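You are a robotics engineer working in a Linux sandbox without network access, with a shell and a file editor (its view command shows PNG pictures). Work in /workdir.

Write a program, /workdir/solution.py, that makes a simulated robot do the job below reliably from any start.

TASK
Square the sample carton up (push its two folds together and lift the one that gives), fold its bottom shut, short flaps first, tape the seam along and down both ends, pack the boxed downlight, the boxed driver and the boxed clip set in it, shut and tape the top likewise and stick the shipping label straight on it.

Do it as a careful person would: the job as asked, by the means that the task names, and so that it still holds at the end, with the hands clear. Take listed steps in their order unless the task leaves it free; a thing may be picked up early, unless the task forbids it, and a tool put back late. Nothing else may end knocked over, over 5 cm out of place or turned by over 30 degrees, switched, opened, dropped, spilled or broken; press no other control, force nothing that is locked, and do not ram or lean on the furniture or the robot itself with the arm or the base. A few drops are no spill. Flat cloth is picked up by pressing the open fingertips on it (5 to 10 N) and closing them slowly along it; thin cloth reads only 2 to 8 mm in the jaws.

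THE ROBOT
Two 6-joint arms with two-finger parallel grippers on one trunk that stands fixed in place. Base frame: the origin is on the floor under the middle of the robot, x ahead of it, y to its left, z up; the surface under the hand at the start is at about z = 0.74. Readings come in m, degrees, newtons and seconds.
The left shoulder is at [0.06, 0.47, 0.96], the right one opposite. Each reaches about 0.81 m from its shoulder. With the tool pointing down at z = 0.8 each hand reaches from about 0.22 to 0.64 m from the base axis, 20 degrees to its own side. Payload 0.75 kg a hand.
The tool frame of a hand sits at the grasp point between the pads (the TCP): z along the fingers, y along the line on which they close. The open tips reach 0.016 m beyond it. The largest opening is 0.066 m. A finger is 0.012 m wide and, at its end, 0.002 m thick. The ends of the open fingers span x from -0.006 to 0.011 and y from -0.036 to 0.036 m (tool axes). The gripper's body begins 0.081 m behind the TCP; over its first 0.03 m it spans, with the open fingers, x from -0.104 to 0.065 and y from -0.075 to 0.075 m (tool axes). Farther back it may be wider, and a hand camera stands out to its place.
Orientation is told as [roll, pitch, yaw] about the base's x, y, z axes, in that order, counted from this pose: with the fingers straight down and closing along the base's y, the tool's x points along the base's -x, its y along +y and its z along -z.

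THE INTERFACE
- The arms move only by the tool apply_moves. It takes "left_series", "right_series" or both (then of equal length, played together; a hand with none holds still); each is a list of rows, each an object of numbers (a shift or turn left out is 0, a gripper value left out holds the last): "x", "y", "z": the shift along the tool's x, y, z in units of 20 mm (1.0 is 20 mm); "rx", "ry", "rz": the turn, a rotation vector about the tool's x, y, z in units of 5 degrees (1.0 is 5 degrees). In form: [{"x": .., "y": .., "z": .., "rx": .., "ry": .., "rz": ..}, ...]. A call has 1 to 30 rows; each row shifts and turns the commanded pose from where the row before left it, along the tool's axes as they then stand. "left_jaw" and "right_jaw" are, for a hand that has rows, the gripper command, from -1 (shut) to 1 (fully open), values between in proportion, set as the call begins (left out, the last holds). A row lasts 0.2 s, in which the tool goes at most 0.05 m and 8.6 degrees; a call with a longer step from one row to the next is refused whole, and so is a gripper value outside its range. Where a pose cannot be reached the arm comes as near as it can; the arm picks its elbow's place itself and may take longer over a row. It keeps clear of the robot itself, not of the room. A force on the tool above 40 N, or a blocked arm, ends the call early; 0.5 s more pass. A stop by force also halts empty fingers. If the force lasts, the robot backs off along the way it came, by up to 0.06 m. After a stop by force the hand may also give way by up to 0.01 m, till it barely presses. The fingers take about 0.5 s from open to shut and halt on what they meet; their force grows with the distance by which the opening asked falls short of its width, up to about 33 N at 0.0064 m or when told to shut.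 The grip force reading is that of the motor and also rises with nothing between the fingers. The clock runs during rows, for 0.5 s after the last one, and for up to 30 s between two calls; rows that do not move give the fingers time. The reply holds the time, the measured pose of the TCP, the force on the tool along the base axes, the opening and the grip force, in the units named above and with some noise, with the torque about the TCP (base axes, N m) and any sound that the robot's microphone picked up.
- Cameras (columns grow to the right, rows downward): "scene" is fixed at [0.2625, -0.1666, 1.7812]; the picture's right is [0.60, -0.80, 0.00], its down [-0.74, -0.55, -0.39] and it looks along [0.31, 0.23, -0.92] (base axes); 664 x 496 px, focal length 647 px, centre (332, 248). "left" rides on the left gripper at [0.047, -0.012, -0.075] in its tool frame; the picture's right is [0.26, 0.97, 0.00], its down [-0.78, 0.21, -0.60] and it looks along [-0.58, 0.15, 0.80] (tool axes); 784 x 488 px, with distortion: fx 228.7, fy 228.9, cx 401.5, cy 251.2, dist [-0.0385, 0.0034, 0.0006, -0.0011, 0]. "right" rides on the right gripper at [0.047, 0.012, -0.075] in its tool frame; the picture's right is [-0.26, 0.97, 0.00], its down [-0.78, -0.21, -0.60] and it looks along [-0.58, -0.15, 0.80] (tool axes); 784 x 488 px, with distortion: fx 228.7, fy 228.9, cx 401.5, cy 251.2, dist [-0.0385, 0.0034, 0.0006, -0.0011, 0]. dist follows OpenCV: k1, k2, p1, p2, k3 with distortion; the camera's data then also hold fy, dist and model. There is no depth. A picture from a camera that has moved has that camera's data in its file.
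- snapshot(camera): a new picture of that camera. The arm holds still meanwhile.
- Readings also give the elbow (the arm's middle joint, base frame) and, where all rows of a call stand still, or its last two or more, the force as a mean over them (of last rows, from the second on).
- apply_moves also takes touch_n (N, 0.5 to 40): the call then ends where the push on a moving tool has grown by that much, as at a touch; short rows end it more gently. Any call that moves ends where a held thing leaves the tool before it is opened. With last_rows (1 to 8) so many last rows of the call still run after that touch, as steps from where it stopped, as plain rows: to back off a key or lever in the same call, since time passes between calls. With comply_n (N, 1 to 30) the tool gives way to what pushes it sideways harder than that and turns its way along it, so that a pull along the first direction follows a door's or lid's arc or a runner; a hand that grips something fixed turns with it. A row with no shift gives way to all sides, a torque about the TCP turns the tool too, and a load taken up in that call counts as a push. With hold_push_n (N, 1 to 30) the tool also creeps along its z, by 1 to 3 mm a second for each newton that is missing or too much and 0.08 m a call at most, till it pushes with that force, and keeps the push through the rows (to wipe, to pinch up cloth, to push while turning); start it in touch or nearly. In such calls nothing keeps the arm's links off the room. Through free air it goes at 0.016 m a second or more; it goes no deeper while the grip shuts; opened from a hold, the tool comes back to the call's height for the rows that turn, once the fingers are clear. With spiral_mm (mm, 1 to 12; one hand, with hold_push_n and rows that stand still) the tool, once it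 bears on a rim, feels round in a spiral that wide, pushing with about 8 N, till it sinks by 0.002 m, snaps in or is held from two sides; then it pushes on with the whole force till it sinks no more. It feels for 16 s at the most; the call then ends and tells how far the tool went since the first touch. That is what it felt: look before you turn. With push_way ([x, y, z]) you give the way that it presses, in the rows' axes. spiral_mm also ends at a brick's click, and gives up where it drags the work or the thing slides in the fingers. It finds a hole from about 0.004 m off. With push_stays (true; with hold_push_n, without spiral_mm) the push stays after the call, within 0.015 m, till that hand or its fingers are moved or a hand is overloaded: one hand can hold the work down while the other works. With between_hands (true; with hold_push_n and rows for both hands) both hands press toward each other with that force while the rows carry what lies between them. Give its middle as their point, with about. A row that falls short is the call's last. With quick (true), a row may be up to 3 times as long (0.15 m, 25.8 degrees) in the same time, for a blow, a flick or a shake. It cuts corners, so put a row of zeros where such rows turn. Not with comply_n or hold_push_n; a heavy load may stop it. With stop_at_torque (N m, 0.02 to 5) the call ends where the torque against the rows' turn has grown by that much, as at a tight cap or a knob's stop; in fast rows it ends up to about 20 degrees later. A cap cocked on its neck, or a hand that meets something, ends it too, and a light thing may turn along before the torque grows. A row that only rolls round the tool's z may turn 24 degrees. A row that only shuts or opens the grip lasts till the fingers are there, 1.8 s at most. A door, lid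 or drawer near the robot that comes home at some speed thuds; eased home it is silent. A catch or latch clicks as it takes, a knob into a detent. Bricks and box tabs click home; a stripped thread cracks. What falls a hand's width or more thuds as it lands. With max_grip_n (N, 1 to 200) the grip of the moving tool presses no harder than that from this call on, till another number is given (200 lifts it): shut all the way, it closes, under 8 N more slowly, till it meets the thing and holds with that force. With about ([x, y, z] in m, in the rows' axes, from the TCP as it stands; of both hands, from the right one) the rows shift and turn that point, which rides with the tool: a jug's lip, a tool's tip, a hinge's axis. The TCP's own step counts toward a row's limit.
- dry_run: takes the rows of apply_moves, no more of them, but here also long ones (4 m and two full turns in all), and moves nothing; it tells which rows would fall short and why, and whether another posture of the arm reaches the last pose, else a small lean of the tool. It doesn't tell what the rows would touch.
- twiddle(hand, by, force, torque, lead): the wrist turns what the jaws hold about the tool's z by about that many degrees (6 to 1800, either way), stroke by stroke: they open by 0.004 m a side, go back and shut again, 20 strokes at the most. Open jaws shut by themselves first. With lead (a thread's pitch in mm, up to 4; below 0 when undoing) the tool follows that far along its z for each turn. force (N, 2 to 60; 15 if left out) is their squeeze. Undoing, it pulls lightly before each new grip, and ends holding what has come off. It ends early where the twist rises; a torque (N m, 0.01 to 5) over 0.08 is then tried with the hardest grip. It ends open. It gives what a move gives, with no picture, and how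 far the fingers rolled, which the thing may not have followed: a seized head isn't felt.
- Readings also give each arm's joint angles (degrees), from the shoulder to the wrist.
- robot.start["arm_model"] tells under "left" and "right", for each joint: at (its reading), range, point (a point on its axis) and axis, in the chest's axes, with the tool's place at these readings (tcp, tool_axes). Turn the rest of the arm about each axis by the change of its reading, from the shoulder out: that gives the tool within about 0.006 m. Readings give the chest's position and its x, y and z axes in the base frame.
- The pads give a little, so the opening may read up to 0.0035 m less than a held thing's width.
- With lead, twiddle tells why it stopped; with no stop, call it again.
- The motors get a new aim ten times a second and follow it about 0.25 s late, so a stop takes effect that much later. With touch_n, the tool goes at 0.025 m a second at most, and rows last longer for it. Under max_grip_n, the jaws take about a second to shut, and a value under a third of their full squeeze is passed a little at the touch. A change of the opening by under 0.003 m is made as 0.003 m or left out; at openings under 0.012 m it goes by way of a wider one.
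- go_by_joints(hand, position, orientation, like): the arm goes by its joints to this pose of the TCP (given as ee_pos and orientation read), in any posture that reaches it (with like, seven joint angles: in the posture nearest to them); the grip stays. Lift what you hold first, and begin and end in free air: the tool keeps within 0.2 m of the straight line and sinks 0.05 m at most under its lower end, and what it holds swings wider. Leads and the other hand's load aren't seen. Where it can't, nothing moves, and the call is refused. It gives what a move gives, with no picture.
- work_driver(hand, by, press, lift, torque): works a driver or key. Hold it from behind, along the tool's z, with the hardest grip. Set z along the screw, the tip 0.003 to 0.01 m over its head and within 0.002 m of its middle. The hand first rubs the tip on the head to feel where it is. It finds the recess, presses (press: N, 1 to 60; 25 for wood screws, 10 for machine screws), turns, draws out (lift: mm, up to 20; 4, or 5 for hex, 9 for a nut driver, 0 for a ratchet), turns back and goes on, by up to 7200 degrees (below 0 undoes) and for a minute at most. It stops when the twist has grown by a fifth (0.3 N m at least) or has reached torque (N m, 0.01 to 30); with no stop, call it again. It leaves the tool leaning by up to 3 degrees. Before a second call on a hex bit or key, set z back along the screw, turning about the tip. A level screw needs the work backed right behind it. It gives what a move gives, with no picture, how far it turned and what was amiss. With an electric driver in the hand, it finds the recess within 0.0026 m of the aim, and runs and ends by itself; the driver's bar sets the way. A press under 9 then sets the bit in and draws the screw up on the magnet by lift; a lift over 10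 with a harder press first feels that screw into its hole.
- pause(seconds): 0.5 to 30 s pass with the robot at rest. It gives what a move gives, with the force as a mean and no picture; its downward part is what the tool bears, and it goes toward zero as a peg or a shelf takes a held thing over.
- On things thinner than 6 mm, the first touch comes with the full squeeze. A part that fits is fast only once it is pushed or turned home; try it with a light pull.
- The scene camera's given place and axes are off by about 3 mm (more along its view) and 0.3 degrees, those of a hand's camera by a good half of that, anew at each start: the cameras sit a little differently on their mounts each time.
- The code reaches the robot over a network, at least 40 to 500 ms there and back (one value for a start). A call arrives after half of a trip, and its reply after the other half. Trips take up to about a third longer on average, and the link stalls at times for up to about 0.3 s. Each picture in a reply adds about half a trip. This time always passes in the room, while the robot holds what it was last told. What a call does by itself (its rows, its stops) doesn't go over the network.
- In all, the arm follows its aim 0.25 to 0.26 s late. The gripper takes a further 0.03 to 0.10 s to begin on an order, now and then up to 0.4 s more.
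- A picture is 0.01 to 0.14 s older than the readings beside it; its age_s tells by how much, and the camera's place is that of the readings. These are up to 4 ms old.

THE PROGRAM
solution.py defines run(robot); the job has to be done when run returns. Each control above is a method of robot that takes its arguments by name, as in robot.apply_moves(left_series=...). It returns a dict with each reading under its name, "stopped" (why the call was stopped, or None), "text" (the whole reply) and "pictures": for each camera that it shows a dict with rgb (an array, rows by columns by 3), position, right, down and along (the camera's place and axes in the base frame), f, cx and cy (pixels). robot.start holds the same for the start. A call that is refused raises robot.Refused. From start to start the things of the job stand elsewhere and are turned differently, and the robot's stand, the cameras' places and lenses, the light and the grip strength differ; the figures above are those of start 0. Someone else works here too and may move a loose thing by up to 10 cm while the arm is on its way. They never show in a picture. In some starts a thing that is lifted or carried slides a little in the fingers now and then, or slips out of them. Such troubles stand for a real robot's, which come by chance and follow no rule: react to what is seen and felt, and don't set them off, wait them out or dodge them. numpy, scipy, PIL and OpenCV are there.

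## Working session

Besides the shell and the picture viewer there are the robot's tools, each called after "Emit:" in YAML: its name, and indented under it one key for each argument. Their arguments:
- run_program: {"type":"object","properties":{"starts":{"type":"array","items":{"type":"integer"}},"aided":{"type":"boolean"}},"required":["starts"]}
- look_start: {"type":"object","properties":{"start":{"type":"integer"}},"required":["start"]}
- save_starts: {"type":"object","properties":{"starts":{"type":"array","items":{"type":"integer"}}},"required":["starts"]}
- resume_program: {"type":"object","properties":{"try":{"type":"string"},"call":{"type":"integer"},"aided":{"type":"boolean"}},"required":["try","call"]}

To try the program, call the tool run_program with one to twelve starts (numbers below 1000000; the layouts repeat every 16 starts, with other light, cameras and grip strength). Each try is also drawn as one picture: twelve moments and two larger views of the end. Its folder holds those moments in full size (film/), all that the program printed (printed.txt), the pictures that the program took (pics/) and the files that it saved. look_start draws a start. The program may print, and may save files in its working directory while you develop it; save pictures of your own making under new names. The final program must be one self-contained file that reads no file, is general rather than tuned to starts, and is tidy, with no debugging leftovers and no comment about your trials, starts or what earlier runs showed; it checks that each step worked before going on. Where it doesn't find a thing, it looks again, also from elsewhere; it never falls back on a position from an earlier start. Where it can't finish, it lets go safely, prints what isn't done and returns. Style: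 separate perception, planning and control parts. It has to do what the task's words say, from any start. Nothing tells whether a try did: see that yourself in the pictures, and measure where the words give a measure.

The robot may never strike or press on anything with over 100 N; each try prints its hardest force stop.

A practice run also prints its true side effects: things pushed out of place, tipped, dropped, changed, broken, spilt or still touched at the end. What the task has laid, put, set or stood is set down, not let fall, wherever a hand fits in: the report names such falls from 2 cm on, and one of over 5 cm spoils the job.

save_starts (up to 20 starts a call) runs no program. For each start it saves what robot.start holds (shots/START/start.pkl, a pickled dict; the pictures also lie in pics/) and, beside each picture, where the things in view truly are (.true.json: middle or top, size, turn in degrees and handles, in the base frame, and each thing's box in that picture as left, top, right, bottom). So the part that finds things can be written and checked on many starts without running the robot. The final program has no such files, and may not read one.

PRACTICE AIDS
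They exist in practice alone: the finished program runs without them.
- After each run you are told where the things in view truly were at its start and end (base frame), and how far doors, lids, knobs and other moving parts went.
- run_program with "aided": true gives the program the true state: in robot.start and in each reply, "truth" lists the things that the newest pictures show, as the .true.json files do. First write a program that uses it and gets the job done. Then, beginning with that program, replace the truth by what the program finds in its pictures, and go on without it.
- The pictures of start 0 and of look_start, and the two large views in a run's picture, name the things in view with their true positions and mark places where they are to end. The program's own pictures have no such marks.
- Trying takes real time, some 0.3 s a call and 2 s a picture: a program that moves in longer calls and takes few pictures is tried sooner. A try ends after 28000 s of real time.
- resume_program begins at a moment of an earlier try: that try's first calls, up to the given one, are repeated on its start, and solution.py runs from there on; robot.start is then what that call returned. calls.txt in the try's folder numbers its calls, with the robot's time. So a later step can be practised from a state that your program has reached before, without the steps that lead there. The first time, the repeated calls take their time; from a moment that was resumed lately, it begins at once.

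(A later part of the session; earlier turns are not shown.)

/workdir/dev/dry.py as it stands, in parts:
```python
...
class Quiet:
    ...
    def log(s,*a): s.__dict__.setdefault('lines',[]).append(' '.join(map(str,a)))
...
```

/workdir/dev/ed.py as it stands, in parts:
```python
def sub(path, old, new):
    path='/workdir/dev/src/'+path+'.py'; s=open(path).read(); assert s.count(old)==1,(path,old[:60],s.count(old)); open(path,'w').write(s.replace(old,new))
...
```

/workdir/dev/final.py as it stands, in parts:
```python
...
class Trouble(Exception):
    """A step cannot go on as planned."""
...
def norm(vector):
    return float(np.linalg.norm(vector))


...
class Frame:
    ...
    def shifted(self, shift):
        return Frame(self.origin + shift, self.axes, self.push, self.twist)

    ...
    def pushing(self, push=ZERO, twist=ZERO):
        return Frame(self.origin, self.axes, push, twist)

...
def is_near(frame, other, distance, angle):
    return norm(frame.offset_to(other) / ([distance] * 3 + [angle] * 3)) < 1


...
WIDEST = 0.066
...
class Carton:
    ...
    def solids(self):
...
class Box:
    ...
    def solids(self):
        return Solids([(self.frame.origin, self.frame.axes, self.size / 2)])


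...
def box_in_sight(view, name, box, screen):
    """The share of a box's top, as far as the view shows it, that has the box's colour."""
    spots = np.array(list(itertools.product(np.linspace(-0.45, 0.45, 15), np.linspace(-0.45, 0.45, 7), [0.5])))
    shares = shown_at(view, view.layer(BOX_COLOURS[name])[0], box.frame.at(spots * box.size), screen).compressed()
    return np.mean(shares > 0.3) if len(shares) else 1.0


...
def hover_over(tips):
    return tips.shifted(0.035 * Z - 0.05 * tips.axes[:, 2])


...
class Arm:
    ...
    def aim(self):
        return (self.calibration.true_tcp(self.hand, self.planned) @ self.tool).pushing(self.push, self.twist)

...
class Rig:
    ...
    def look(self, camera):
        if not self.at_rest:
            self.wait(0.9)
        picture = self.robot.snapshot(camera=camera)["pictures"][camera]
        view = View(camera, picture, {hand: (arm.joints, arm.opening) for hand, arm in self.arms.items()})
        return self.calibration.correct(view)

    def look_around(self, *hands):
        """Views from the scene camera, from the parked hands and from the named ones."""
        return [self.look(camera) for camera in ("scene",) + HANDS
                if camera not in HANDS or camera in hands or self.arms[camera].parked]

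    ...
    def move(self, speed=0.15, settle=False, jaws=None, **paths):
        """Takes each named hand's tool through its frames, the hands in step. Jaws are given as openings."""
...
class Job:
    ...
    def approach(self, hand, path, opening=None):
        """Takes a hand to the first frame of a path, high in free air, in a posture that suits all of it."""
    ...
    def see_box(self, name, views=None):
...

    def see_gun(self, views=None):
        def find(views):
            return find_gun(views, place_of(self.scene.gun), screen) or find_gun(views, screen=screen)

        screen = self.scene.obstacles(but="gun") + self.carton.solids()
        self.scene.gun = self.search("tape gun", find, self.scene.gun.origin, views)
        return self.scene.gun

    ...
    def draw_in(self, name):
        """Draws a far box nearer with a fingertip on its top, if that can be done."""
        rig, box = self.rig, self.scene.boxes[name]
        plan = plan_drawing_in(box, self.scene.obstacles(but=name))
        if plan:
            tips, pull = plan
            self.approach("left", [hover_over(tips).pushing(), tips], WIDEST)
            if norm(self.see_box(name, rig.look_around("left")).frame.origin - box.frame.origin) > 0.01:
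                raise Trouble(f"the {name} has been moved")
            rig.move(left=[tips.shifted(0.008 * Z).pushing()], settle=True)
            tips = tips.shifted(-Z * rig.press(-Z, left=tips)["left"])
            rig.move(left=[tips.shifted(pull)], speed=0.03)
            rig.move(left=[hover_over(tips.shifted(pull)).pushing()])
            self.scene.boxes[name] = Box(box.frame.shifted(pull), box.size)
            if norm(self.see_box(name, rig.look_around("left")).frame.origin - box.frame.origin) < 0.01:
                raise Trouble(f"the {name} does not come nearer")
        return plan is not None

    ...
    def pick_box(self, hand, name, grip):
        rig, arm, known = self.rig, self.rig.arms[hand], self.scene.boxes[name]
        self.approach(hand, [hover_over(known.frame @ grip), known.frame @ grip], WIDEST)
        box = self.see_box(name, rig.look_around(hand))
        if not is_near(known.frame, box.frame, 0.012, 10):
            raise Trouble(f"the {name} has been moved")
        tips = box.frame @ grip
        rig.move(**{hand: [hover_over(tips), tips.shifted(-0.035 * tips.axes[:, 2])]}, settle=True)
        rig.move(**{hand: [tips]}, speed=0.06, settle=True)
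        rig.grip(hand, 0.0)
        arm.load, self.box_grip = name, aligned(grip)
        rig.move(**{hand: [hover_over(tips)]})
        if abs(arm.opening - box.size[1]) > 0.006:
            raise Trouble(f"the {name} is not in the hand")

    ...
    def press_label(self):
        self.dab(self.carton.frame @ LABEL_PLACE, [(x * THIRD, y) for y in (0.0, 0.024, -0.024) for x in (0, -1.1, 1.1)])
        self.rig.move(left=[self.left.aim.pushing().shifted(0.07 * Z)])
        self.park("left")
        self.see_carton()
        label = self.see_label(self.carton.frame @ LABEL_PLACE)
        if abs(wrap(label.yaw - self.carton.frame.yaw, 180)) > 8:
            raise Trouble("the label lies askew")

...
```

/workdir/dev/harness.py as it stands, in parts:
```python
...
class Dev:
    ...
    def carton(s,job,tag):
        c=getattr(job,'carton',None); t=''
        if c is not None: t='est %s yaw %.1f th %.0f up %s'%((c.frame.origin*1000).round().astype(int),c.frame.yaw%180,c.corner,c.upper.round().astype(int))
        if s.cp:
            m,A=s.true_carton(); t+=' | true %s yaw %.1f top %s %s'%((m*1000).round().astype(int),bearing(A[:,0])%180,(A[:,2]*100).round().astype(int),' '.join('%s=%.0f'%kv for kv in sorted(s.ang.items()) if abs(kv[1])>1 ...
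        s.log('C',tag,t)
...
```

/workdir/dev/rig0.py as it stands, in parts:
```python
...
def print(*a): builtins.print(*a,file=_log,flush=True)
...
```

```bash
cd /workdir; cat > /tmp/e.py <<'EOF'
from ed import *
sub('60_job', '''        rig, arm, known = self.rig, self.rig.arms[hand], self.scene.boxes[name]
        self.approach(hand, [hover_over(known.frame @ grip), known.frame @ grip], WIDEST)
        box = self.see_box(name, rig.look_around(hand))
        if not is_near(known.frame, box.frame, 0.012, 10):
            raise Trouble(f"the {name} has been moved")
        tips = box.frame @ grip
        rig.move(**{hand: [hover_over(tips), tips.shifted(-0.035 * tips.axes[:, 2])]}, settle=True)
        DEV.log("   CLOSE", name, "%.2f" % box_in_sight(rig.look(hand), name, box, self.carton.solids()))  #dev
''', '''        rig, arm, tips = self.rig, self.rig.arms[hand], self.scene.boxes[name].frame @ grip
        self.approach(hand, [hover_over(tips), tips], WIDEST)
        box = self.see_box_unmoved(hand, name)
        tips = box.frame @ grip
        rig.move(**{hand: [hover_over(tips), tips.shifted(-0.035 * tips.axes[:, 2])]}, settle=True)
        if box_in_sight(rig.look(hand), name, box, self.carton.solids()) < 0.7:
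            DEV.log("   CLOSE", name)  #dev
            self.see_box_unmoved(hand, name)
''')
sub('60_job', '''    def see_gun(self, views=None):
''', '''    def see_box_unmoved(self, hand, name):
        """Sees, with a hand that has come over a box, that it still lies as it did."""
        known = self.scene.boxes[name]
        if not is_near(known.frame, self.see_box(name, self.rig.look_around(hand)).frame, 0.012, 10):
            raise Trouble(f"the {name} has been moved")
        return self.scene.boxes[name]

    def see_gun(self, views=None):
''')
sub('60_job', '''            if norm(self.see_box(name, rig.look_around("left")).frame.origin - box.frame.origin) > 0.01:
                raise Trouble(f"the {name} has been moved")
''', '''            self.see_box_unmoved("left", name)
''')
sub('60_job', '''        self.rig.move(left=[self.left.aim.pushing().shifted(0.07 * Z)])
''', '''        self.rig.move(left=[self.left.aim.pushing().shifted(0.012 * Z), hover_over(self.left.aim.pushing())])
''')
EOF
./py /tmp/e.py; python3 dev/build.py; grep -n "def is_near" -A5 dev/src/*.py; cat dev/dryall.sh; sed -n 1,60p dev/src/47_plan_tape.py
```

```text
dev/src/10_geometry.py:143:def is_near(frame, other, distance, angle):
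dev/src/10_geometry.py-144-    return norm(frame.offset_to(other) / ([distance] * 3 + [angle] * 3)) < 1
dev/src/10_geometry.py-145-
dev/src/10_geometry.py-146-
dev/src/10_geometry.py-147-def standing(x, y, z, yaw):
dev/src/10_geometry.py-148-    return Frame([x, y, z], turn(Z, yaw))
#!/bin/bash
cd /workdir; (./py dev/dry.py 0,1,2,3,4,5,6,7 > /tmp/d1.txt 2>&1 &  ./py dev/dry.py 8,9,10,11,12,13,14,15 > /tmp/d2.txt 2>&1; wait); cat /tmp/d1.txt /tmp/d2.txt | grep -E "FAIL|Error|File" | cut -c1-330;  cat /tmp/d1.txt /tmp/d2.txt | grep -oE "[a-zA-Z]+( [a-z]+)* -?[0-9]+ \([a-z_]+" | awk '{k=$0; sub(/ -?[0-9]+ /," ",k); v=$(NF-1); if(!(k in m)||v<m[k])m[k]=v; n[k]++} END{for(k in m)print k")",m[k],"x"n[k]}' | sort | tr '\n' ';'


# ======================================================================================
# Planning: the tape gun. While it is held, the right arm's tool is the gun's frame moved to its roller.
# ======================================================================================

GUN_WEIGHT, GUN_BALANCE, GUN_OPENING = 4.5, np.array([0.02, -0.01, 0.0]), 0.044
GUN_NOSE = np.array([0.147, -0.058, -GUN_HALF_WIDTH])
LIGHT_GRIP, FULL_GRIP = 12, 200
GUN_LEANS, GUN_SWEEPS = ((7, 7), (10, 7), (13, 7), (13, 3), (16, 0)), (-20, -35, -50, -65)


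@dataclass
class GunLift:
    """How the lying gun is taken up and laid back.

    The hand leans sideways to keep the forearm off its stop, and pitches to allow for the gun's sag. The gun
    rolls up from its side with its nose near the table, and sweeps round meanwhile to spare the wrist.
    """
    gun: Frame
    lean: float
    pitch: float
    sweep: float

    def grip(self, up=0.0):
        tilt = turn(X, self.lean + 50 * up) @ turn(Y, self.pitch - 50 * up)
        return self.gun @ GUN_GRIP.shifted(up * Z).turned(tilt) @ FINGERTIP

    @property
    def hang(self):
        """How the gun hangs in the hand as it is gripped."""
        return np.r_[ZERO, rotvec((turn(X, self.lean) @ turn(Y, self.pitch)).T)]

    def rollers(self):
        def rolled(share, up):
            axes = turn(Z, self.sweep * share) @ self.gun.axes @ turn(Y, 28 * share) @ turn(X, 58 * share)
            return Frame(self.gun.at(GUN_NOSE) + up * Z, axes) @ Frame(ROLLER - GUN_NOSE)

        return [rolled(k / 10, min(0.01, 0.005 * k)) for k in range(11)] + [rolled(1.2, 0.05), rolled(1.45, 0.15)]

    def taking(self):
        """The fingertips' path down to the handle and up with the gun."""
        fingers = gun_as_tool(self.hang, 90).inverse() @ FINGERTIP
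        return [self.grip(0.13), self.grip(0.06)] + [roller @ fingers for roller in self.rollers()]

    def laying(self, hang):
        """The fingertips' path that lays the gun back. It has slid in the jaws, but squares itself as it rolls."""
        held, lying = gun_as_tool(hang), gun_as_tool(self.hang + hang * [1, 0, 0, 0, 0, 0], 90)
        return [roller.shifted(0.002 * Z) @ held.blend(lying, done).inverse() @ FINGERTIP
                for roller, done in zip(self.rollers()[::-1], np.r_[0, 0, np.linspace(0, 1, 11)])]


def is_clear(tips, obstacles):
    """Whether the right arm has a posture for these fingertips in which the hand touches nothing."""
    tcp = tips @ FINGERTIP.inverse()
    return bool(joint_solutions("right", tcp)) and obstacles.distance(tcp.at(OPEN_HAND)).min() > 0.003


def gun_courses(gun, goal, obstacles, shares):
    """Level frames through which the lying gun slides to a goal, or by these shares of the shift and the turn."""
```

```bash
cd /workdir; dev/dryall.sh; echo; python3 - <<'EOF'
import ast,re,collections
src=open('dev/final.py').read()
tree=ast.parse(src)
names=set()
for n in ast.walk(tree):
    if isinstance(n,(ast.FunctionDef,ast.ClassDef)): names.add(n.name)
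for n in tree.body:
    if isinstance(n,ast.Assign):
        for t in n.targets:
            for m in ast.walk(t):
                if isinstance(m,ast.Name): names.add(m.id)
    if isinstance(n,(ast.Import,ast.ImportFrom)):
        for a in n.names: names.add((a.asname or a.name).split('.')[0])
words=collections.Counter(re.findall(r'\w+',src))
print('unused',[n for n in names if words[n]<2 and not n.startswith('__')])
print('long',[(i+1,len(l)) for i,l in enumerate(src.split('\n')) if len(l)>125])
print('dev' , [l for l in src.split('\n') if 'DEV' in l or '#dev' in l])
print(len(src.split('\n')))
EOF
```

```text
B near (pick_box) 30 x6;B near (set_down) 31 x4;G left (tape_top) 10 x32;hands (dab) 9 x16;hands (fold_short_flaps) 2 x32;hands (press) 4 x32;l carton (put_in) -2 x48;l downlight (overbend) 6 x2;l downlight (tumble) 5 x1;l fixt (bend_far_flap) 8 x14;l fixt (pick_box) 5 x4;l joint (pick_box) 4 x1;l joint (set_down) 4 x1;r carton (lay_label) -1 x16;r fixt (lay_label) 8 x6;r joint (pick_box) 3 x1;r sing (tape_top) 6 x3;
unused ['run']
long []
dev []
3094
```

```bash
cd /workdir; cp dev/final.py solution.py; cp dev/final.py dev/final_107.py; rm -rf dev/src_107; cp -r dev/src dev/src_107
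```

```text
(no output)
```

Emit:
run_program:
  starts: [230,231,232,233,234,235,236,237,238,239,240,241]

```text
start 230: the program ran to its end; ended at 2048 s after 852 calls; force stops 0; side effects: none; picture: runs/107_start230/film.png
truly, at the start (base frame, m): sample carton middle [0.425, -0.069, 0.742], turned -90.0 degrees; boxed downlight middle [0.558, 0.236, 0.761], turned 100.0 degrees; sample carton inside top [0.38, -0.069, 0.828], turned -90.0 degrees; boxed driver middle [0.455, 0.196, 0.756], turned -94.0 degrees; boxed clip set middle [0.348, 0.267, 0.755], turned -172.0 degrees; shipping label middle [0.66, -0.354, 0.815], turned -90.0 degrees; sample carton front bottom flap middle [0.331, -0.069, 0.742], turned to 0.0 degrees (shut 90.0, open 0.0); sample carton left bottom flap middle [0.335, -0.034, 0.749], turned to 0.0 degrees (shut 90.0, open 0.0); sample carton back bottom flap middle [0.331, -0.239, 0.752], turned to 0.0 degrees (shut 90.0, open 0.0); sample carton left wall middle [0.425, -0.034, 0.749], turned to 2.0 degrees (shut 90.0, open 0.0); sample carton back wall middle [0.425, -0.239, 0.752], turned to 178.0 degrees (shut 90.0, open 0.0); sample carton left top flap middle [0.515, -0.034, 0.749], turned to 0.0 degrees (shut 90.0, open 0.0); sample carton front top flap middle [0.519, -0.069, 0.742], turned to 0.0 degrees (shut 90.0, open 0.0); sample carton back top flap middle [0.519, -0.239, 0.752], turned to 0.0 degrees (shut 90.0, open 0.0)
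truly, at the end (base frame, m): sample carton middle [0.348, -0.12, 0.792], turned 150.0 degrees; shipping label middle [0.366, -0.08, 0.845], turned -120.0 degrees; red tape gun middle [0.451, -0.495, 0.769], turned 5.0 degrees
truly, parts that move: sample carton front bottom flap turns from 90 (shut) to 0 (open) degrees: 0 at the start, 0 to 90.4 on the way, 90 at the end; sample carton left bottom flap turns from 90 (shut) to 0 (open) degrees: 0 at the start, 0 to 154.2 on the way, 89.7 at the end; sample carton back bottom flap turns from 90 (shut) to 0 (open) degrees: 0 at the start, 0 to 90.4 on the way, 90 at the end; sample carton left wall turns from 90 (shut) to 0 (open) degrees: 2 at the start, 2 to 135 on the way, 88 at the end; sample carton back wall turns from 90 (shut) to 0 (open) degrees: 178 at the start, 45 to 178 on the way, 92 at the end; sample carton left top flap turns from 90 (shut) to 0 (open) degrees: 0 at the start, 0 to 121.3 on the way, 89.8 at the end; sample carton front top flap turns from 90 (shut) to 0 (open) degrees: 0 at the start, -2.6 to 90.3 on the way, 90.1 at the end; sample carton back top flap turns from 90 (shut) to 0 (open) degrees: 0 at the start, -1 to 90.3 on the way, 89.9 at the end
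The carton is packed, taped and labelled.

start 231: the program ran to its end; ended at 1774 s after 856 calls; force stops 0; side effects: none; picture: runs/107_start231/film.png
truly, at the start (base frame, m): sample carton middle [0.407, -0.105, 0.742], turned -85.0 degrees; boxed downlight middle [0.489, 0.127, 0.761], turned 63.0 degrees; sample carton inside top [0.362, -0.109, 0.828], turned -85.0 degrees; boxed driver middle [0.293, 0.184, 0.756], turned -12.0 degrees; boxed clip set middle [0.301, 0.083, 0.755], turned -99.0 degrees; shipping label middle [0.67, -0.392, 0.815], turned -99.0 degrees; sample carton back bottom flap middle [0.327, -0.283, 0.752], turned to 0.0 degrees (shut 90.0, open 0.0); sample carton front bottom flap middle [0.313, -0.113, 0.742], turned to 0.0 degrees (shut 90.0, open 0.0); sample carton left bottom flap middle [0.314, -0.078, 0.749], turned to 0.0 degrees (shut 90.0, open 0.0); sample carton back wall middle [0.421, -0.275, 0.752], turned to 178.0 degrees (shut 90.0, open 0.0); sample carton left wall middle [0.404, -0.07, 0.749], turned to 2.0 degrees (shut 90.0, open 0.0); sample carton back top flap middle [0.514, -0.267, 0.752], turned to 0.0 degrees (shut 90.0, open 0.0); sample carton left top flap middle [0.493, -0.063, 0.749], turned to 0.0 degrees (shut 90.0, open 0.0); sample carton front top flap middle [0.5, -0.098, 0.742], turned to 0.0 degrees (shut 90.0, open 0.0)
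truly, at the end (base frame, m): sample carton middle [0.352, -0.12, 0.792], turned 150.0 degrees; shipping label middle [0.368, -0.075, 0.845], turned -119.0 degrees; red tape gun middle [0.381, -0.58, 0.769], turned 16.0 degrees
truly, parts that move: sample carton back bottom flap turns from 90 (shut) to 0 (open) degrees: 0 at the start, -0.5 to 90.4 on the way, 89.7 at the end; sample carton front bottom flap turns from 90 (shut) to 0 (open) degrees: 0 at the start, 0 to 90.4 on the way, 90 at the end; sample carton left bottom flap turns from 90 (shut) to 0 (open) degrees: 0 at the start, 0 to 154.5 on the way, 89.7 at the end; sample carton back wall turns from 90 (shut) to 0 (open) degrees: 178 at the start, 45 to 178 on the way, 92.2 at the end; sample carton left wall turns from 90 (shut) to 0 (open) degrees: 2 at the start, 2 to 135 on the way, 87.8 at the end; sample carton back top flap turns from 90 (shut) to 0 (open) degrees: 0 at the start, -2.6 to 90.3 on the way, 89.9 at the end; sample carton left top flap turns from 90 (shut) to 0 (open) degrees: 0 at the start, 0 to 122.3 on the way, 89.9 at the end; sample carton front top flap turns from 90 (shut) to 0 (open) degrees: 0 at the start, -2.6 to 90.3 on the way, 90.1 at the end
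Trouble: a move was stopped: stopped in row 10 (left hand): the held thing left the tool; the commanded pose is now the measured one
The carton is packed, taped and labelled.

start 232: the program ran to its end; ended at 2092 s after 864 calls; force stops 0; side effects: none; picture: runs/107_start232/film.png
truly, at the start (base frame, m): sample carton middle [0.391, -0.049, 0.742], turned -79.0 degrees; boxed downlight middle [0.553, 0.284, 0.761], turned 2.0 degrees; sample carton inside top [0.347, -0.058, 0.828], turned -79.0 degrees; boxed driver middle [0.575, 0.043, 0.756], turned -52.0 degrees; boxed clip set middle [0.278, 0.346, 0.755], turned -19.0 degrees; shipping label middle [0.628, -0.265, 0.815], turned -97.0 degrees; sample carton back wall middle [0.423, -0.216, 0.752], turned to 178.0 degrees (shut 90.0, open 0.0); sample carton back bottom flap middle [0.33, -0.234, 0.752], turned to 0.0 degrees (shut 90.0, open 0.0); sample carton back top flap middle [0.515, -0.199, 0.752], turned to 0.0 degrees (shut 90.0, open 0.0); sample carton front bottom flap middle [0.299, -0.067, 0.742], turned to 0.0 degrees (shut 90.0, open 0.0); sample carton left wall middle [0.385, -0.015, 0.749], turned to 2.0 degrees (shut 90.0, open 0.0); sample carton left bottom flap middle [0.296, -0.032, 0.749], turned to 0.0 degrees (shut 90.0, open 0.0); sample carton front top flap middle [0.483, -0.032, 0.742], turned to 0.0 degrees (shut 90.0, open 0.0); sample carton left top flap middle [0.473, 0.002, 0.749], turned to 0.0 degrees (shut 90.0, open 0.0); label feeder middle [0.653, -0.268, 0.777], turned -97.0 degrees; red tape gun middle [0.489, -0.484, 0.769], turned -8.0 degrees
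truly, at the end (base frame, m): sample carton middle [0.352, -0.121, 0.792], turned 150.0 degrees; shipping label middle [0.368, -0.076, 0.845], turned -120.0 degrees; red tape gun middle [0.486, -0.48, 0.769], turned -7.0 degrees
truly, parts that move: sample carton back wall turns from 90 (shut) to 0 (open) degrees: 178 at the start, 45 to 178 on the way, 92.1 at the end; sample carton back bottom flap turns from 90 (shut) to 0 (open) degrees: 0 at the start, -0.3 to 90.4 on the way, 90 at the end; sample carton back top flap turns from 90 (shut) to 0 (open) degrees: 0 at the start, -1.1 to 90.3 on the way, 89.9 at the end; sample carton front bottom flap turns from 90 (shut) to 0 (open) degrees: 0 at the start, 0 to 90.4 on the way, 90 at the end; sample carton left wall turns from 90 (shut) to 0 (open) degrees: 2 at the start, 2 to 135 on the way, 87.9 at the end; sample carton left bottom flap turns from 90 (shut) to 0 (open) degrees: 0 at the start, 0 to 154.5 on the way, 89.7 at the end; sample carton front top flap turns from 90 (shut) to 0 (open) degrees: 0 at the start, -2.7 to 90.3 on the way, 90.1 at the end; sample carton left top flap turns from 90 (shut) to 0 (open) degrees: 0 at the start, 0 to 124.4 on the way, 89.9 at the end
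Trouble: the clip set has been moved
The carton is packed, taped and labelled.

start 233: the program ran to its end; ended at 1727 s after 860 calls; force stops 0; side effects: none; picture: runs/107_start233/film.png
truly, at the start (base frame, m): boxed downlight middle [0.545, 0.195, 0.761], turned -158.0 degrees; sample carton inside top [0.33, -0.019, 0.828], turned -90.0 degrees; boxed driver middle [0.396, 0.333, 0.756], turned -171.0 degrees; boxed clip set middle [0.391, 0.218, 0.755], turned 64.0 degrees; shipping label middle [0.61, -0.304, 0.815], turned -90.0 degrees; sample carton back wall middle [0.375, -0.189, 0.752], turned to 178.0 degrees (shut 90.0, open 0.0); sample carton back bottom flap middle [0.281, -0.189, 0.752], turned to 0.0 degrees (shut 90.0, open 0.0); sample carton front bottom flap middle [0.281, -0.019, 0.742], turned to 0.0 degrees (shut 90.0, open 0.0); sample carton left wall middle [0.375, 0.016, 0.749], turned to 2.0 degrees (shut 90.0, open 0.0); sample carton left bottom flap middle [0.285, 0.016, 0.749], turned to 0.0 degrees (shut 90.0, open 0.0); sample carton back top flap middle [0.469, -0.189, 0.752], turned to 0.0 degrees (shut 90.0, open 0.0); sample carton front top flap middle [0.469, -0.019, 0.742], turned to 0.0 degrees (shut 90.0, open 0.0); sample carton left top flap middle [0.465, 0.016, 0.749], turned to 0.0 degrees (shut 90.0, open 0.0)
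truly, at the end (base frame, m): sample carton middle [0.344, -0.116, 0.792], turned 150.0 degrees; shipping label middle [0.363, -0.072, 0.845], turned -120.0 degrees; red tape gun middle [0.394, -0.459, 0.769], turned 8.0 degrees
truly, parts that move: sample carton back wall turns from 90 (shut) to 0 (open) degrees: 178 at the start, 45 to 178 on the way, 92.1 at the end; sample carton back bottom flap turns from 90 (shut) to 0 (open) degrees: 0 at the start, -0.5 to 90.4 on the way, 90 at the end; sample carton front bottom flap turns from 90 (shut) to 0 (open) degrees: 0 at the start, -0.4 to 90.4 on the way, 90 at the end; sample carton left wall turns from 90 (shut) to 0 (open) degrees: 2 at the start, 2 to 135 on the way, 87.9 at the end; sample carton left bottom flap turns from 90 (shut) to 0 (open) degrees: 0 at the start, 0 to 153.2 on the way, 89.7 at the end; sample carton back top flap turns from 90 (shut) to 0 (open) degrees: 0 at the start, -1.6 to 90.3 on the way, 90 at the end; sample carton front top flap turns from 90 (shut) to 0 (open) degrees: 0 at the start, -2.9 to 90.3 on the way, 90.2 at the end; sample carton left top flap turns from 90 (shut) to 0 (open) degrees: 0 at the start, 0 to 123.7 on the way, 89.9 at the end
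Trouble: the driver has been moved
The carton is packed, taped and labelled.

start 234: the program ran to its end; ended at 2290 s after 1015 calls; force stops 0; side effects: none; picture: runs/107_start234/film.png
truly, at the start (base frame, m): sample carton middle [0.474, -0.017, 0.742], turned -97.0 degrees; boxed downlight middle [0.457, 0.318, 0.761], turned -152.0 degrees; sample carton inside top [0.43, -0.012, 0.828], turned -97.0 degrees; boxed driver middle [0.287, 0.178, 0.756], turned -74.0 degrees; boxed clip set middle [0.296, 0.343, 0.755], turned 62.0 degrees; shipping label middle [0.635, -0.247, 0.815], turned -100.0 degrees; sample carton left bottom flap middle [0.389, 0.028, 0.749], turned to 0.0 degrees (shut 90.0, open 0.0); sample carton front bottom flap middle [0.381, -0.006, 0.742], turned to 0.0 degrees (shut 90.0, open 0.0); sample carton left wall middle [0.478, 0.018, 0.749], turned to 2.0 degrees (shut 90.0, open 0.0); sample carton back bottom flap middle [0.361, -0.175, 0.752], turned to 0.0 degrees (shut 90.0, open 0.0); sample carton back wall middle [0.454, -0.186, 0.752], turned to 178.0 degrees (shut 90.0, open 0.0); sample carton left top flap middle [0.567, 0.007, 0.749], turned to 0.0 degrees (shut 90.0, open 0.0); sample carton front top flap middle [0.567, -0.028, 0.742], turned to 0.0 degrees (shut 90.0, open 0.0); sample carton back top flap middle [0.547, -0.197, 0.752], turned to 0.0 degrees (shut 90.0, open 0.0)
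truly, at the end (base frame, m): sample carton middle [0.345, -0.111, 0.792], turned 150.0 degrees; shipping label middle [0.366, -0.069, 0.845], turned -120.0 degrees
truly, parts that move: sample carton left bottom flap turns from 90 (shut) to 0 (open) degrees: 0 at the start, 0 to 154.2 on the way, 89.7 at the end; sample carton front bottom flap turns from 90 (shut) to 0 (open) degrees: 0 at the start, -0.4 to 90.4 on the way, 90 at the end; sample carton left wall turns from 90 (shut) to 0 (open) degrees: 2 at the start, 2 to 135 on the way, 88 at the end; sample carton back bottom flap turns from 90 (shut) to 0 (open) degrees: 0 at the start, -0.3 to 90.4 on the way, 90 at the end; sample carton back wall turns from 90 (shut) to 0 (open) degrees: 178 at the start, 45 to 178 on the way, 92 at the end; sample carton left top flap turns from 90 (shut) to 0 (open) degrees: 0 at the start, 0 to 121.4 on the way, 89.9 at the end; sample carton front top flap turns from 90 (shut) to 0 (open) degrees: 0 at the start, -2.8 to 90.3 on the way, 90.2 at the end; sample carton back top flap turns from 90 (shut) to 0 (open) degrees: 0 at the start, -2.8 to 90.3 on the way, 89.9 at the end
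Trouble: the downlight has been moved
The carton is packed, taped and labelled.

start 235: the program ran to its end; ended at 1694 s after 807 calls; force stops 0; side effects: none; picture: runs/107_start235/film.png
truly, at the start (base frame, m): sample carton middle [0.378, 0.009, 0.742], turned -102.0 degrees; boxed downlight middle [0.495, 0.324, 0.761], turned -60.0 degrees; sample carton inside top [0.334, 0.018, 0.828], turned -102.0 degrees; boxed driver middle [0.305, 0.422, 0.756], turned 6.0 degrees; boxed clip set middle [0.321, 0.292, 0.755], turned -37.0 degrees; shipping label middle [0.66, -0.255, 0.815], turned -91.0 degrees; sample carton back wall middle [0.343, -0.158, 0.752], turned to 178.0 degrees (shut 90.0, open 0.0); sample carton back bottom flap middle [0.251, -0.138, 0.752], turned to 0.0 degrees (shut 90.0, open 0.0); sample carton left wall middle [0.385, 0.043, 0.749], turned to 2.0 degrees (shut 90.0, open 0.0); sample carton front bottom flap middle [0.286, 0.028, 0.742], turned to 0.0 degrees (shut 90.0, open 0.0); sample carton back top flap middle [0.434, -0.177, 0.752], turned to 0.0 degrees (shut 90.0, open 0.0); sample carton left bottom flap middle [0.297, 0.062, 0.749], turned to 0.0 degrees (shut 90.0, open 0.0); sample carton front top flap middle [0.469, -0.011, 0.742], turned to 0.0 degrees (shut 90.0, open 0.0); sample carton left top flap middle [0.473, 0.024, 0.749], turned to 0.0 degrees (shut 90.0, open 0.0); leaflet middle [0.727, 0.136, 0.873], turned -86.0 degrees
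truly, at the end (base frame, m): sample carton middle [0.344, -0.117, 0.792], turned 151.0 degrees; shipping label middle [0.362, -0.072, 0.845], turned -119.0 degrees; red tape gun middle [0.424, -0.417, 0.769], turned -14.0 degrees
truly, parts that move: sample carton back wall turns from 90 (shut) to 0 (open) degrees: 178 at the start, 45 to 178 on the way, 92 at the end; sample carton back bottom flap turns from 90 (shut) to 0 (open) degrees: 0 at the start, -0.3 to 90.4 on the way, 89.8 at the end; sample carton left wall turns from 90 (shut) to 0 (open) degrees: 2 at the start, 2 to 135 on the way, 88 at the end; sample carton front bottom flap turns from 90 (shut) to 0 (open) degrees: 0 at the start, -0.3 to 90.4 on the way, 90 at the end; sample carton back top flap turns from 90 (shut) to 0 (open) degrees: 0 at the start, -2 to 90.3 on the way, 90 at the end; sample carton left bottom flap turns from 90 (shut) to 0 (open) degrees: 0 at the start, 0 to 153.2 on the way, 89.7 at the end; sample carton front top flap turns from 90 (shut) to 0 (open) degrees: 0 at the start, -3.2 to 90.3 on the way, 90.2 at the end; sample carton left top flap turns from 90 (shut) to 0 (open) degrees: 0 at the start, 0 to 123.4 on the way, 89.9 at the end
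The carton is packed, taped and labelled.

start 236: the program ran to its end; ended at 2050 s after 844 calls; force stops 0; side effects: none; picture: runs/107_start236/film.png
truly, at the start (base frame, m): sample carton middle [0.427, -0.102, 0.742], turned -88.0 degrees; boxed downlight middle [0.651, 0.137, 0.761], turned 67.0 degrees; sample carton inside top [0.382, -0.104, 0.828], turned -88.0 degrees; boxed driver middle [0.413, 0.124, 0.756], turned 97.0 degrees; boxed clip set middle [0.547, 0.334, 0.755], turned 90.0 degrees; shipping label middle [0.713, -0.28, 0.815], turned -70.0 degrees; sample carton front bottom flap middle [0.333, -0.106, 0.742], turned to 0.0 degrees (shut 90.0, open 0.0); sample carton left wall middle [0.425, -0.067, 0.749], turned to 2.0 degrees (shut 90.0, open 0.0); sample carton left bottom flap middle [0.336, -0.07, 0.749], turned to 0.0 degrees (shut 90.0, open 0.0); sample carton back wall middle [0.433, -0.272, 0.752], turned to 178.0 degrees (shut 90.0, open 0.0); sample carton back bottom flap middle [0.339, -0.275, 0.752], turned to 0.0 degrees (shut 90.0, open 0.0); sample carton front top flap middle [0.521, -0.099, 0.742], turned to 0.0 degrees (shut 90.0, open 0.0); sample carton left top flap middle [0.515, -0.064, 0.749], turned to 0.0 degrees (shut 90.0, open 0.0); sample carton back top flap middle [0.527, -0.269, 0.752], turned to 0.0 degrees (shut 90.0, open 0.0); red tape gun middle [0.54, -0.461, 0.769], turned -9.0 degrees; label feeder middle [0.737, -0.271, 0.777], turned -70.0 degrees
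truly, at the end (base frame, m): sample carton middle [0.381, -0.117, 0.792], turned 150.0 degrees; shipping label middle [0.401, -0.073, 0.845], turned -119.0 degrees
truly, parts that move: sample carton front bottom flap turns from 90 (shut) to 0 (open) degrees: 0 at the start, 0 to 90.4 on the way, 90 at the end; sample carton left wall turns from 90 (shut) to 0 (open) degrees: 2 at the start, 2 to 135 on the way, 87.8 at the end; sample carton left bottom flap turns from 90 (shut) to 0 (open) degrees: 0 at the start, 0 to 153.4 on the way, 89.7 at the end; sample carton back wall turns from 90 (shut) to 0 (open) degrees: 178 at the start, 45 to 178 on the way, 92.2 at the end; sample carton back bottom flap turns from 90 (shut) to 0 (open) degrees: 0 at the start, -0.3 to 90.4 on the way, 90 at the end; sample carton front top flap turns from 90 (shut) to 0 (open) degrees: 0 at the start, -1.9 to 90.3 on the way, 90.1 at the end; sample carton left top flap turns from 90 (shut) to 0 (open) degrees: 0 at the start, 0 to 123.6 on the way, 89.9 at the end; sample carton back top flap turns from 90 (shut) to 0 (open) degrees: 0 at the start, -1.7 to 90.3 on the way, 89.9 at the end
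The carton is packed, taped and labelled.

start 237: the program ran to its end; ended at 450 s after 299 calls; force stops 0; side effects: none; picture: runs/107_start237/film.png
truly, at the start (base frame, m): sample carton middle [0.35, -0.073, 0.742], turned -103.0 degrees; boxed downlight middle [0.545, 0.239, 0.761], turned 69.0 degrees; sample carton inside top [0.306, -0.063, 0.828], turned -103.0 degrees; boxed driver middle [0.356, 0.312, 0.756], turned 36.0 degrees; boxed clip set middle [0.263, 0.189, 0.755], turned -166.0 degrees; shipping label middle [0.723, -0.276, 0.815], turned -102.0 degrees; sample carton left wall middle [0.357, -0.039, 0.749], turned to 2.0 degrees (shut 90.0, open 0.0); sample carton front bottom flap middle [0.258, -0.052, 0.742], turned to 0.0 degrees (shut 90.0, open 0.0); sample carton left bottom flap middle [0.27, -0.019, 0.749], turned to 0.0 degrees (shut 90.0, open 0.0); sample carton back wall middle [0.312, -0.239, 0.752], turned to 178.0 degrees (shut 90.0, open 0.0); sample carton left top flap middle [0.445, -0.059, 0.749], turned to 0.0 degrees (shut 90.0, open 0.0); sample carton front top flap middle [0.441, -0.094, 0.742], turned to 0.0 degrees (shut 90.0, open 0.0); sample carton back bottom flap middle [0.22, -0.218, 0.752], turned to 0.0 degrees (shut 90.0, open 0.0); sample carton back top flap middle [0.403, -0.259, 0.752], turned to 0.0 degrees (shut 90.0, open 0.0); red tape gun middle [0.482, -0.422, 0.769], turned 10.0 degrees
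truly, at the end (base frame, m): boxed downlight middle [0.545, 0.239, 0.761], turned 69.0 degrees; sample carton inside top [0.306, -0.063, 0.828], turned -103.0 degrees; boxed driver middle [0.356, 0.312, 0.756], turned 36.0 degrees; boxed clip set middle [0.263, 0.189, 0.755], turned -166.0 degrees; shipping label middle [0.723, -0.276, 0.815], turned -102.0 degrees; red tape gun middle [0.482, -0.422, 0.769], turned 10.0 degrees
truly, parts that move: sample carton left wall turns from 90 (shut) to 0 (open) degrees: 2 at the start, 2 to 2 on the way, 2 at the end; sample carton front bottom flap turns from 90 (shut) to 0 (open) degrees: 0 at the start, 0 to 0 on the way, 0 at the end; sample carton left bottom flap turns from 90 (shut) to 0 (open) degrees: 0 at the start, 0 to 0 on the way, 0 at the end; sample carton back wall turns from 90 (shut) to 0 (open) degrees: 178 at the start, 178 to 178 on the way, 178 at the end; sample carton left top flap turns from 90 (shut) to 0 (open) degrees: 0 at the start, 0 to 0 on the way, 0 at the end; sample carton front top flap turns from 90 (shut) to 0 (open) degrees: 0 at the start, 0 to 0 on the way, 0 at the end; sample carton back bottom flap turns from 90 (shut) to 0 (open) degrees: 0 at the start, 0 to 0 on the way, 0 at the end; sample carton back top flap turns from 90 (shut) to 0 (open) degrees: 0 at the start, 0 to 0 on the way, 0 at the end
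Trouble: the label is not to be seen
Trouble: the label is not to be seen
Trouble: the label is not to be seen
Not done: finding the things; making room; squaring the carton up; standing it up; folding the bottom's short flaps; shutting and taping the bottom; turning the carton over; packing the downlight; packing the driver; packing the clip set; folding the top's short flaps; shutting and taping the top; laying the label on; pressing the label on; putting the tape gun back

start 238: the program ran to its end; ended at 1710 s after 837 calls; force stops 0; side effects: none; picture: runs/107_start238/film.png
truly, at the start (base frame, m): sample carton middle [0.413, -0.025, 0.742], turned -68.0 degrees; boxed downlight middle [0.536, 0.162, 0.761], turned -4.0 degrees; sample carton inside top [0.372, -0.042, 0.828], turned -68.0 degrees; boxed driver middle [0.61, 0.044, 0.756], turned -107.0 degrees; boxed clip set middle [0.585, 0.306, 0.755], turned -115.0 degrees; shipping label middle [0.68, -0.275, 0.815], turned -115.0 degrees; sample carton back bottom flap middle [0.39, -0.217, 0.752], turned to 0.0 degrees (shut 90.0, open 0.0); sample carton back wall middle [0.477, -0.182, 0.752], turned to 178.0 degrees (shut 90.0, open 0.0); sample carton front bottom flap middle [0.326, -0.06, 0.742], turned to 0.0 degrees (shut 90.0, open 0.0); sample carton left bottom flap middle [0.316, -0.026, 0.749], turned to 0.0 degrees (shut 90.0, open 0.0); red tape gun middle [0.371, -0.418, 0.769], turned 6.0 degrees; sample carton back top flap middle [0.564, -0.147, 0.752], turned to 0.0 degrees (shut 90.0, open 0.0); sample carton left wall middle [0.4, 0.008, 0.749], turned to 2.0 degrees (shut 90.0, open 0.0); sample carton front top flap middle [0.5, 0.011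, 0.742], turned to 0.0 degrees (shut 90.0, open 0.0); sample carton left top flap middle [0.483, 0.042, 0.749], turned to 0.0 degrees (shut 90.0, open 0.0); label feeder middle [0.703, -0.286, 0.777], turned -115.0 degrees
truly, at the end (base frame, m): sample carton middle [0.351, -0.122, 0.792], turned 150.0 degrees; shipping label middle [0.37, -0.081, 0.845], turned -121.0 degrees; red tape gun middle [0.374, -0.413, 0.769], turned 7.0 degrees
truly, parts that move: sample carton back bottom flap turns from 90 (shut) to 0 (open) degrees: 0 at the start, 0 to 90.4 on the way, 89.8 at the end; sample carton back wall turns from 90 (shut) to 0 (open) degrees: 178 at the start, 45 to 178 on the way, 92.1 at the end; sample carton front bottom flap turns from 90 (shut) to 0 (open) degrees: 0 at the start, 0 to 90.4 on the way, 90 at the end; sample carton left bottom flap turns from 90 (shut) to 0 (open) degrees: 0 at the start, 0 to 154.7 on the way, 89.7 at the end; sample carton back top flap turns from 90 (shut) to 0 (open) degrees: 0 at the start, -2 to 90.3 on the way, 89.9 at the end; sample carton left wall turns from 90 (shut) to 0 (open) degrees: 2 at the start, 2 to 135 on the way, 87.9 at the end; sample carton front top flap turns from 90 (shut) to 0 (open) degrees: 0 at the start, -3.3 to 90.3 on the way, 90.1 at the end; sample carton left top flap turns from 90 (shut) to 0 (open) degrees: 0 at the start, 0 to 124.4 on the way, 89.9 at the end
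Trouble: a move was stopped: stopped in row 21 (right hand): the arm was blocked; the commanded pose is now the measured one
The carton is packed, taped and labelled.

start 239: the program ran to its end; ended at 1743 s after 885 calls; force stops 0; side effects: none; picture: runs/107_start239/film.png
truly, at the start (base frame, m): sample carton middle [0.441, 0.066, 0.742], turned -95.0 degrees; boxed downlight middle [0.574, 0.36, 0.761], turned 77.0 degrees; sample carton inside top [0.396, 0.07, 0.828], turned -95.0 degrees; boxed driver middle [0.454, 0.29, 0.756], turned -92.0 degrees; boxed clip set middle [0.341, 0.255, 0.755], turned 166.0 degrees; shipping label middle [0.705, -0.274, 0.815], turned -112.0 degrees; sample carton back bottom flap middle [0.332, -0.095, 0.752], turned to 0.0 degrees (shut 90.0, open 0.0); sample carton back wall middle [0.426, -0.103, 0.752], turned to 178.0 degrees (shut 90.0, open 0.0); sample carton front bottom flap middle [0.347, 0.075, 0.742], turned to 0.0 degrees (shut 90.0, open 0.0); sample carton left bottom flap middle [0.354, 0.109, 0.749], turned to 0.0 degrees (shut 90.0, open 0.0); sample carton left wall middle [0.444, 0.101, 0.749], turned to 2.0 degrees (shut 90.0, open 0.0); sample carton back top flap middle [0.519, -0.111, 0.752], turned to 0.0 degrees (shut 90.0, open 0.0); sample carton front top flap middle [0.534, 0.058, 0.742], turned to 0.0 degrees (shut 90.0, open 0.0); sample carton left top flap middle [0.534, 0.093, 0.749], turned to 0.0 degrees (shut 90.0, open 0.0); red tape gun middle [0.443, -0.366, 0.769], turned 8.0 degrees
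truly, at the end (base frame, m): sample carton middle [0.346, -0.121, 0.792], turned 150.0 degrees; shipping label middle [0.364, -0.076, 0.845], turned -120.0 degrees; red tape gun middle [0.44, -0.362, 0.769], turned 11.0 degrees
truly, parts that move: sample carton back bottom flap turns from 90 (shut) to 0 (open) degrees: 0 at the start, -0.4 to 90.4 on the way, 89.8 at the end; sample carton back wall turns from 90 (shut) to 0 (open) degrees: 178 at the start, 45 to 178 on the way, 92.1 at the end; sample carton front bottom flap turns from 90 (shut) to 0 (open) degrees: 0 at the start, 0 to 90.4 on the way, 90 at the end; sample carton left bottom flap turns from 90 (shut) to 0 (open) degrees: 0 at the start, 0 to 153.9 on the way, 89.7 at the end; sample carton left wall turns from 90 (shut) to 0 (open) degrees: 2 at the start, 2 to 135 on the way, 87.9 at the end; sample carton back top flap turns from 90 (shut) to 0 (open) degrees: 0 at the start, -2.9 to 90.3 on the way, 90 at the end; sample carton front top flap turns from 90 (shut) to 0 (open) degrees: 0 at the start, -2.5 to 90.3 on the way, 90.2 at the end; sample carton left top flap turns from 90 (shut) to 0 (open) degrees: 0 at the start, 0 to 124.4 on the way, 89.9 at the end
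Trouble: the downlight has been moved
The carton is packed, taped and labelled.

start 240: the program ran to its end; ended at 1950 s after 879 calls; force stops 0; side effects: none; picture: runs/107_start240/film.png
truly, at the start (base frame, m): sample carton middle [0.475, 0.081, 0.742], turned -90.0 degrees; boxed downlight middle [0.659, 0.42, 0.761], turned 134.0 degrees; sample carton inside top [0.43, 0.081, 0.828], turned -90.0 degrees; boxed driver middle [0.39, 0.306, 0.756], turned -177.0 degrees; boxed clip set middle [0.688, 0.228, 0.755], turned -43.0 degrees; shipping label middle [0.71, -0.204, 0.815], turned -90.0 degrees; sample carton left bottom flap middle [0.385, 0.116, 0.749], turned to 0.0 degrees (shut 90.0, open 0.0); sample carton back bottom flap middle [0.381, -0.089, 0.752], turned to 0.0 degrees (shut 90.0, open 0.0); sample carton left wall middle [0.475, 0.116, 0.749], turned to 2.0 degrees (shut 90.0, open 0.0); sample carton front bottom flap middle [0.381, 0.081, 0.742], turned to 0.0 degrees (shut 90.0, open 0.0); sample carton back wall middle [0.475, -0.089, 0.752], turned to 178.0 degrees (shut 90.0, open 0.0); sample carton left top flap middle [0.565, 0.116, 0.749], turned to 0.0 degrees (shut 90.0, open 0.0); sample carton front top flap middle [0.569, 0.081, 0.742], turned to 0.0 degrees (shut 90.0, open 0.0); sample carton back top flap middle [0.569, -0.089, 0.752], turned to 0.0 degrees (shut 90.0, open 0.0)
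truly, at the end (base frame, m): sample carton middle [0.38, -0.118, 0.792], turned 149.0 degrees; shipping label middle [0.398, -0.072, 0.845], turned -120.0 degrees
truly, parts that move: sample carton left bottom flap turns from 90 (shut) to 0 (open) degrees: 0 at the start, 0 to 154.1 on the way, 89.7 at the end; sample carton back bottom flap turns from 90 (shut) to 0 (open) degrees: 0 at the start, -0.4 to 90.4 on the way, 89.6 at the end; sample carton left wall turns from 90 (shut) to 0 (open) degrees: 2 at the start, 2 to 135 on the way, 87.8 at the end; sample carton front bottom flap turns from 90 (shut) to 0 (open) degrees: 0 at the start, -0.3 to 90.4 on the way, 90 at the end; sample carton back wall turns from 90 (shut) to 0 (open) degrees: 178 at the start, 45 to 178 on the way, 92.2 at the end; sample carton left top flap turns from 90 (shut) to 0 (open) degrees: 0 at the start, 0 to 124.4 on the way, 89.8 at the end; sample carton front top flap turns from 90 (shut) to 0 (open) degrees: 0 at the start, -1.9 to 90.3 on the way, 90.1 at the end; sample carton back top flap turns from 90 (shut) to 0 (open) degrees: 0 at the start, -2.8 to 90.3 on the way, 89.9 at the end
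Trouble: the downlight has been moved
Trouble: a move was stopped: stopped in row 4 (right hand): the held thing left the tool; the commanded pose is now the measured one
The carton is packed, taped and labelled.

start 241: the program ran to its end; ended at 1968 s after 808 calls; force stops 0; side effects: none; picture: runs/107_start241/film.png
truly, at the start (base frame, m): boxed downlight middle [0.457, 0.383, 0.761], turned -96.0 degrees; sample carton inside top [0.434, 0.04, 0.828], turned -125.0 degrees; boxed driver middle [0.34, 0.224, 0.756], turned 52.0 degrees; boxed clip set middle [0.237, 0.282, 0.755], turned -101.0 degrees; shipping label middle [0.686, -0.228, 0.815], turned -74.0 degrees; sample carton back bottom flap middle [0.296, -0.071, 0.752], turned to 0.0 degrees (shut 90.0, open 0.0); sample carton back wall middle [0.373, -0.125, 0.752], turned to 178.0 degrees (shut 90.0, open 0.0); sample carton front bottom flap middle [0.394, 0.068, 0.742], turned to 0.0 degrees (shut 90.0, open 0.0); sample carton left bottom flap middle [0.417, 0.094, 0.749], turned to 0.0 degrees (shut 90.0, open 0.0); sample carton back top flap middle [0.45, -0.179, 0.752], turned to 0.0 degrees (shut 90.0, open 0.0); sample carton left wall middle [0.491, 0.043, 0.749], turned to 2.0 degrees (shut 90.0, open 0.0); sample carton front top flap middle [0.547, -0.04, 0.742], turned to 0.0 degrees (shut 90.0, open 0.0); sample carton left top flap middle [0.564, -0.009, 0.749], turned to 0.0 degrees (shut 90.0, open 0.0)
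truly, at the end (base frame, m): sample carton middle [0.345, -0.121, 0.792], turned 151.0 degrees; shipping label middle [0.365, -0.081, 0.845], turned -120.0 degrees; red tape gun middle [0.449, -0.425, 0.769], turned -4.0 degrees
truly, parts that move: sample carton back bottom flap turns from 90 (shut) to 0 (open) degrees: 0 at the start, 0 to 90.4 on the way, 90 at the end; sample carton back wall turns from 90 (shut) to 0 (open) degrees: 178 at the start, 45 to 178 on the way, 92 at the end; sample carton front bottom flap turns from 90 (shut) to 0 (open) degrees: 0 at the start, -0.1 to 90.4 on the way, 90 at the end; sample carton left bottom flap turns from 90 (shut) to 0 (open) degrees: 0 at the start, 0 to 153.9 on the way, 89.7 at the end; sample carton back top flap turns from 90 (shut) to 0 (open) degrees: 0 at the start, -4.9 to 90.3 on the way, 89.9 at the end; sample carton left wall turns from 90 (shut) to 0 (open) degrees: 2 at the start, 2 to 135 on the way, 88 at the end; sample carton front top flap turns from 90 (shut) to 0 (open) degrees: 0 at the start, -3.3 to 90.3 on the way, 90.1 at the end; sample carton left top flap turns from 90 (shut) to 0 (open) degrees: 0 at the start, 0 to 124.4 on the way, 89.8 at the end
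The carton is packed, taped and labelled.
```

```bash
cd /workdir; ls runs/107_start237 runs/107_start237/pics | head -60; sed -n '/^def find_label/,/^def find_laid_label/p' dev/src/30_perception.py; cat dev/t_find.py
```

```text
runs/107_start237:
calls.txt
film
film.png
pics
printed.txt
solution.py

runs/107_start237/pics:
000_left.json
000_left.png
000_right.json
000_right.png
000_scene.json
000_scene.png
001_scene.json
001_scene.png
006_scene.json
006_scene.png
007_left.json
007_left.png
008_right.json
008_right.png
011_left.json
011_left.png
015_left.json
015_left.png
019_left.json
019_left.png
022_left.json
022_left.png
026_left.json
026_left.png
030_left.json
030_left.png
033_left.json
033_left.png
037_left.json
037_left.png
041_left.json
041_left.png
047_right.json
047_right.png
051_right.json
051_right.png
055_right.json
055_right.png
058_right.json
058_right.png
062_right.json
062_right.png
066_right.json
066_right.png
069_right.json
069_right.png
073_right.json
073_right.png
077_right.json
077_right.png
084_right.json
def find_label(views):
    """The frame of the label on its feeder, or None. It is the white patch with the dark feeder round it."""
    height, yaws = TABLE + FEEDER_HEIGHT, np.arange(-60, 61, 6)
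    paper = sum(view.plan(view.layer(PAPER)[0] * view.clear, height) for view in views)
    dark = sum(view.plan((view.light < 0.55 * view.level) * view.clear, height) for view in views)
    scores = []
    for yaw in yaws:
        white, feeder = (shadow(part.placed(standing(0, 0, height, yaw)), 100 * Z, height, ZERO, 32).astype(np.float32)
                         for part in (LABEL, FEEDER))
        scores.append(cv2.filter2D(paper, -1, white) * cv2.filter2D(dark, -1, feeder * (1 - white)))
    for place in peaks(np.array(scores) * (GRID[..., 1] > -0.66), yaws, 5):
        fit = fit_place(views, [PAPER], lambda v: [LABEL.placed(standing(*v[:2], height, v[2]))], height, place)
        DEV.fit = fit  #dev
        if fit:
            return standing(*fit.numbers[:2], height, fit.numbers[2])
    return None


def fit_held_label(views, held, droops, screen):
    """The frame of the pinched third of the label, from where it should be, or None.

    It counts as having turned in the fingers only if that fits clearly better.
    """
    def slid(numbers):
        return held @ Frame([*numbers[:2], 0], turn(Z, numbers[2]))

    fits = [fit_outline(views, [PAPER], lambda v: [drooping_label(slid(v), v[3:])], [0, 0, yaw, *droops],
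                        [0.005, 0.005, play, 3, 3], screen=screen) for yaw, play in ((0, 0.5), (0, 6), (12, 6), (-12, 6))]
    fit = max(fits, key=lambda fit: fit.merit + 4 * (fit is fits[0]))
    DEV.log("   held label", fit.numbers * [1e3, 1e3, 1, 1, 1], fit.matched, fit.expected)  #dev
    return slid(fit.numbers) if fit.share > 0.5 and fit.matched >= 15 else None


def find_laid_label(views, near, screen):
from off import *
class D: fit=None
prog.DEV=D
ims=[]
for r in sum([sorted(glob.glob('/workdir/runs/%s*'%a)) for a in sys.argv[1:]],[]):
    R=Run(r); T=R.truth(19); V=[R.view(i) for i in range(19)]; m=R.meta[0]; o,A,_=m['cp']
    gauge=np.r_[(find_flat_carton(V)[:2]-(o-A[:,1]*0.085)[:2]),0]; s=r[-7:]; t0=time.time()
    for VV in (V,)[:len(os.environ.get('ALL','1'))]:
      for n,key,f,per in (('downlight','boxed downlight',find_box,180),('driver','boxed driver',find_box,180),('clip set','boxed clip set',find_box,180),(None,'red tape gun',find_gun,360),(None,'shipping label',find_label,90)):
        D.fit=None; x=f(VV,n) if n else f(VV)
        if x is None: s+=' | NONE'; continue
        F=getattr(x,'frame',x); t=T[key]; e=(F.origin-gauge-t['centre'])*1000
        s+=' |%3.0f%3.0f%5.1f %2.0f%%'%(e[0],e[1],wrap(F.yaw-t['yaw'],per),D.fit.share*100)+('S' if n and x.size[1]<x.size[2] else '')
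      s+=' %.0fs\n       '%(time.time()-t0)
    f,l,L=find_table(V); t=T.get('leaflet'); print(s.rstrip(),'%.0f %.0f'%(f*1000,l*1000),t and (L.local(t['centre'])*1000,wrap(L.yaw-t['yaw']-90)))
```

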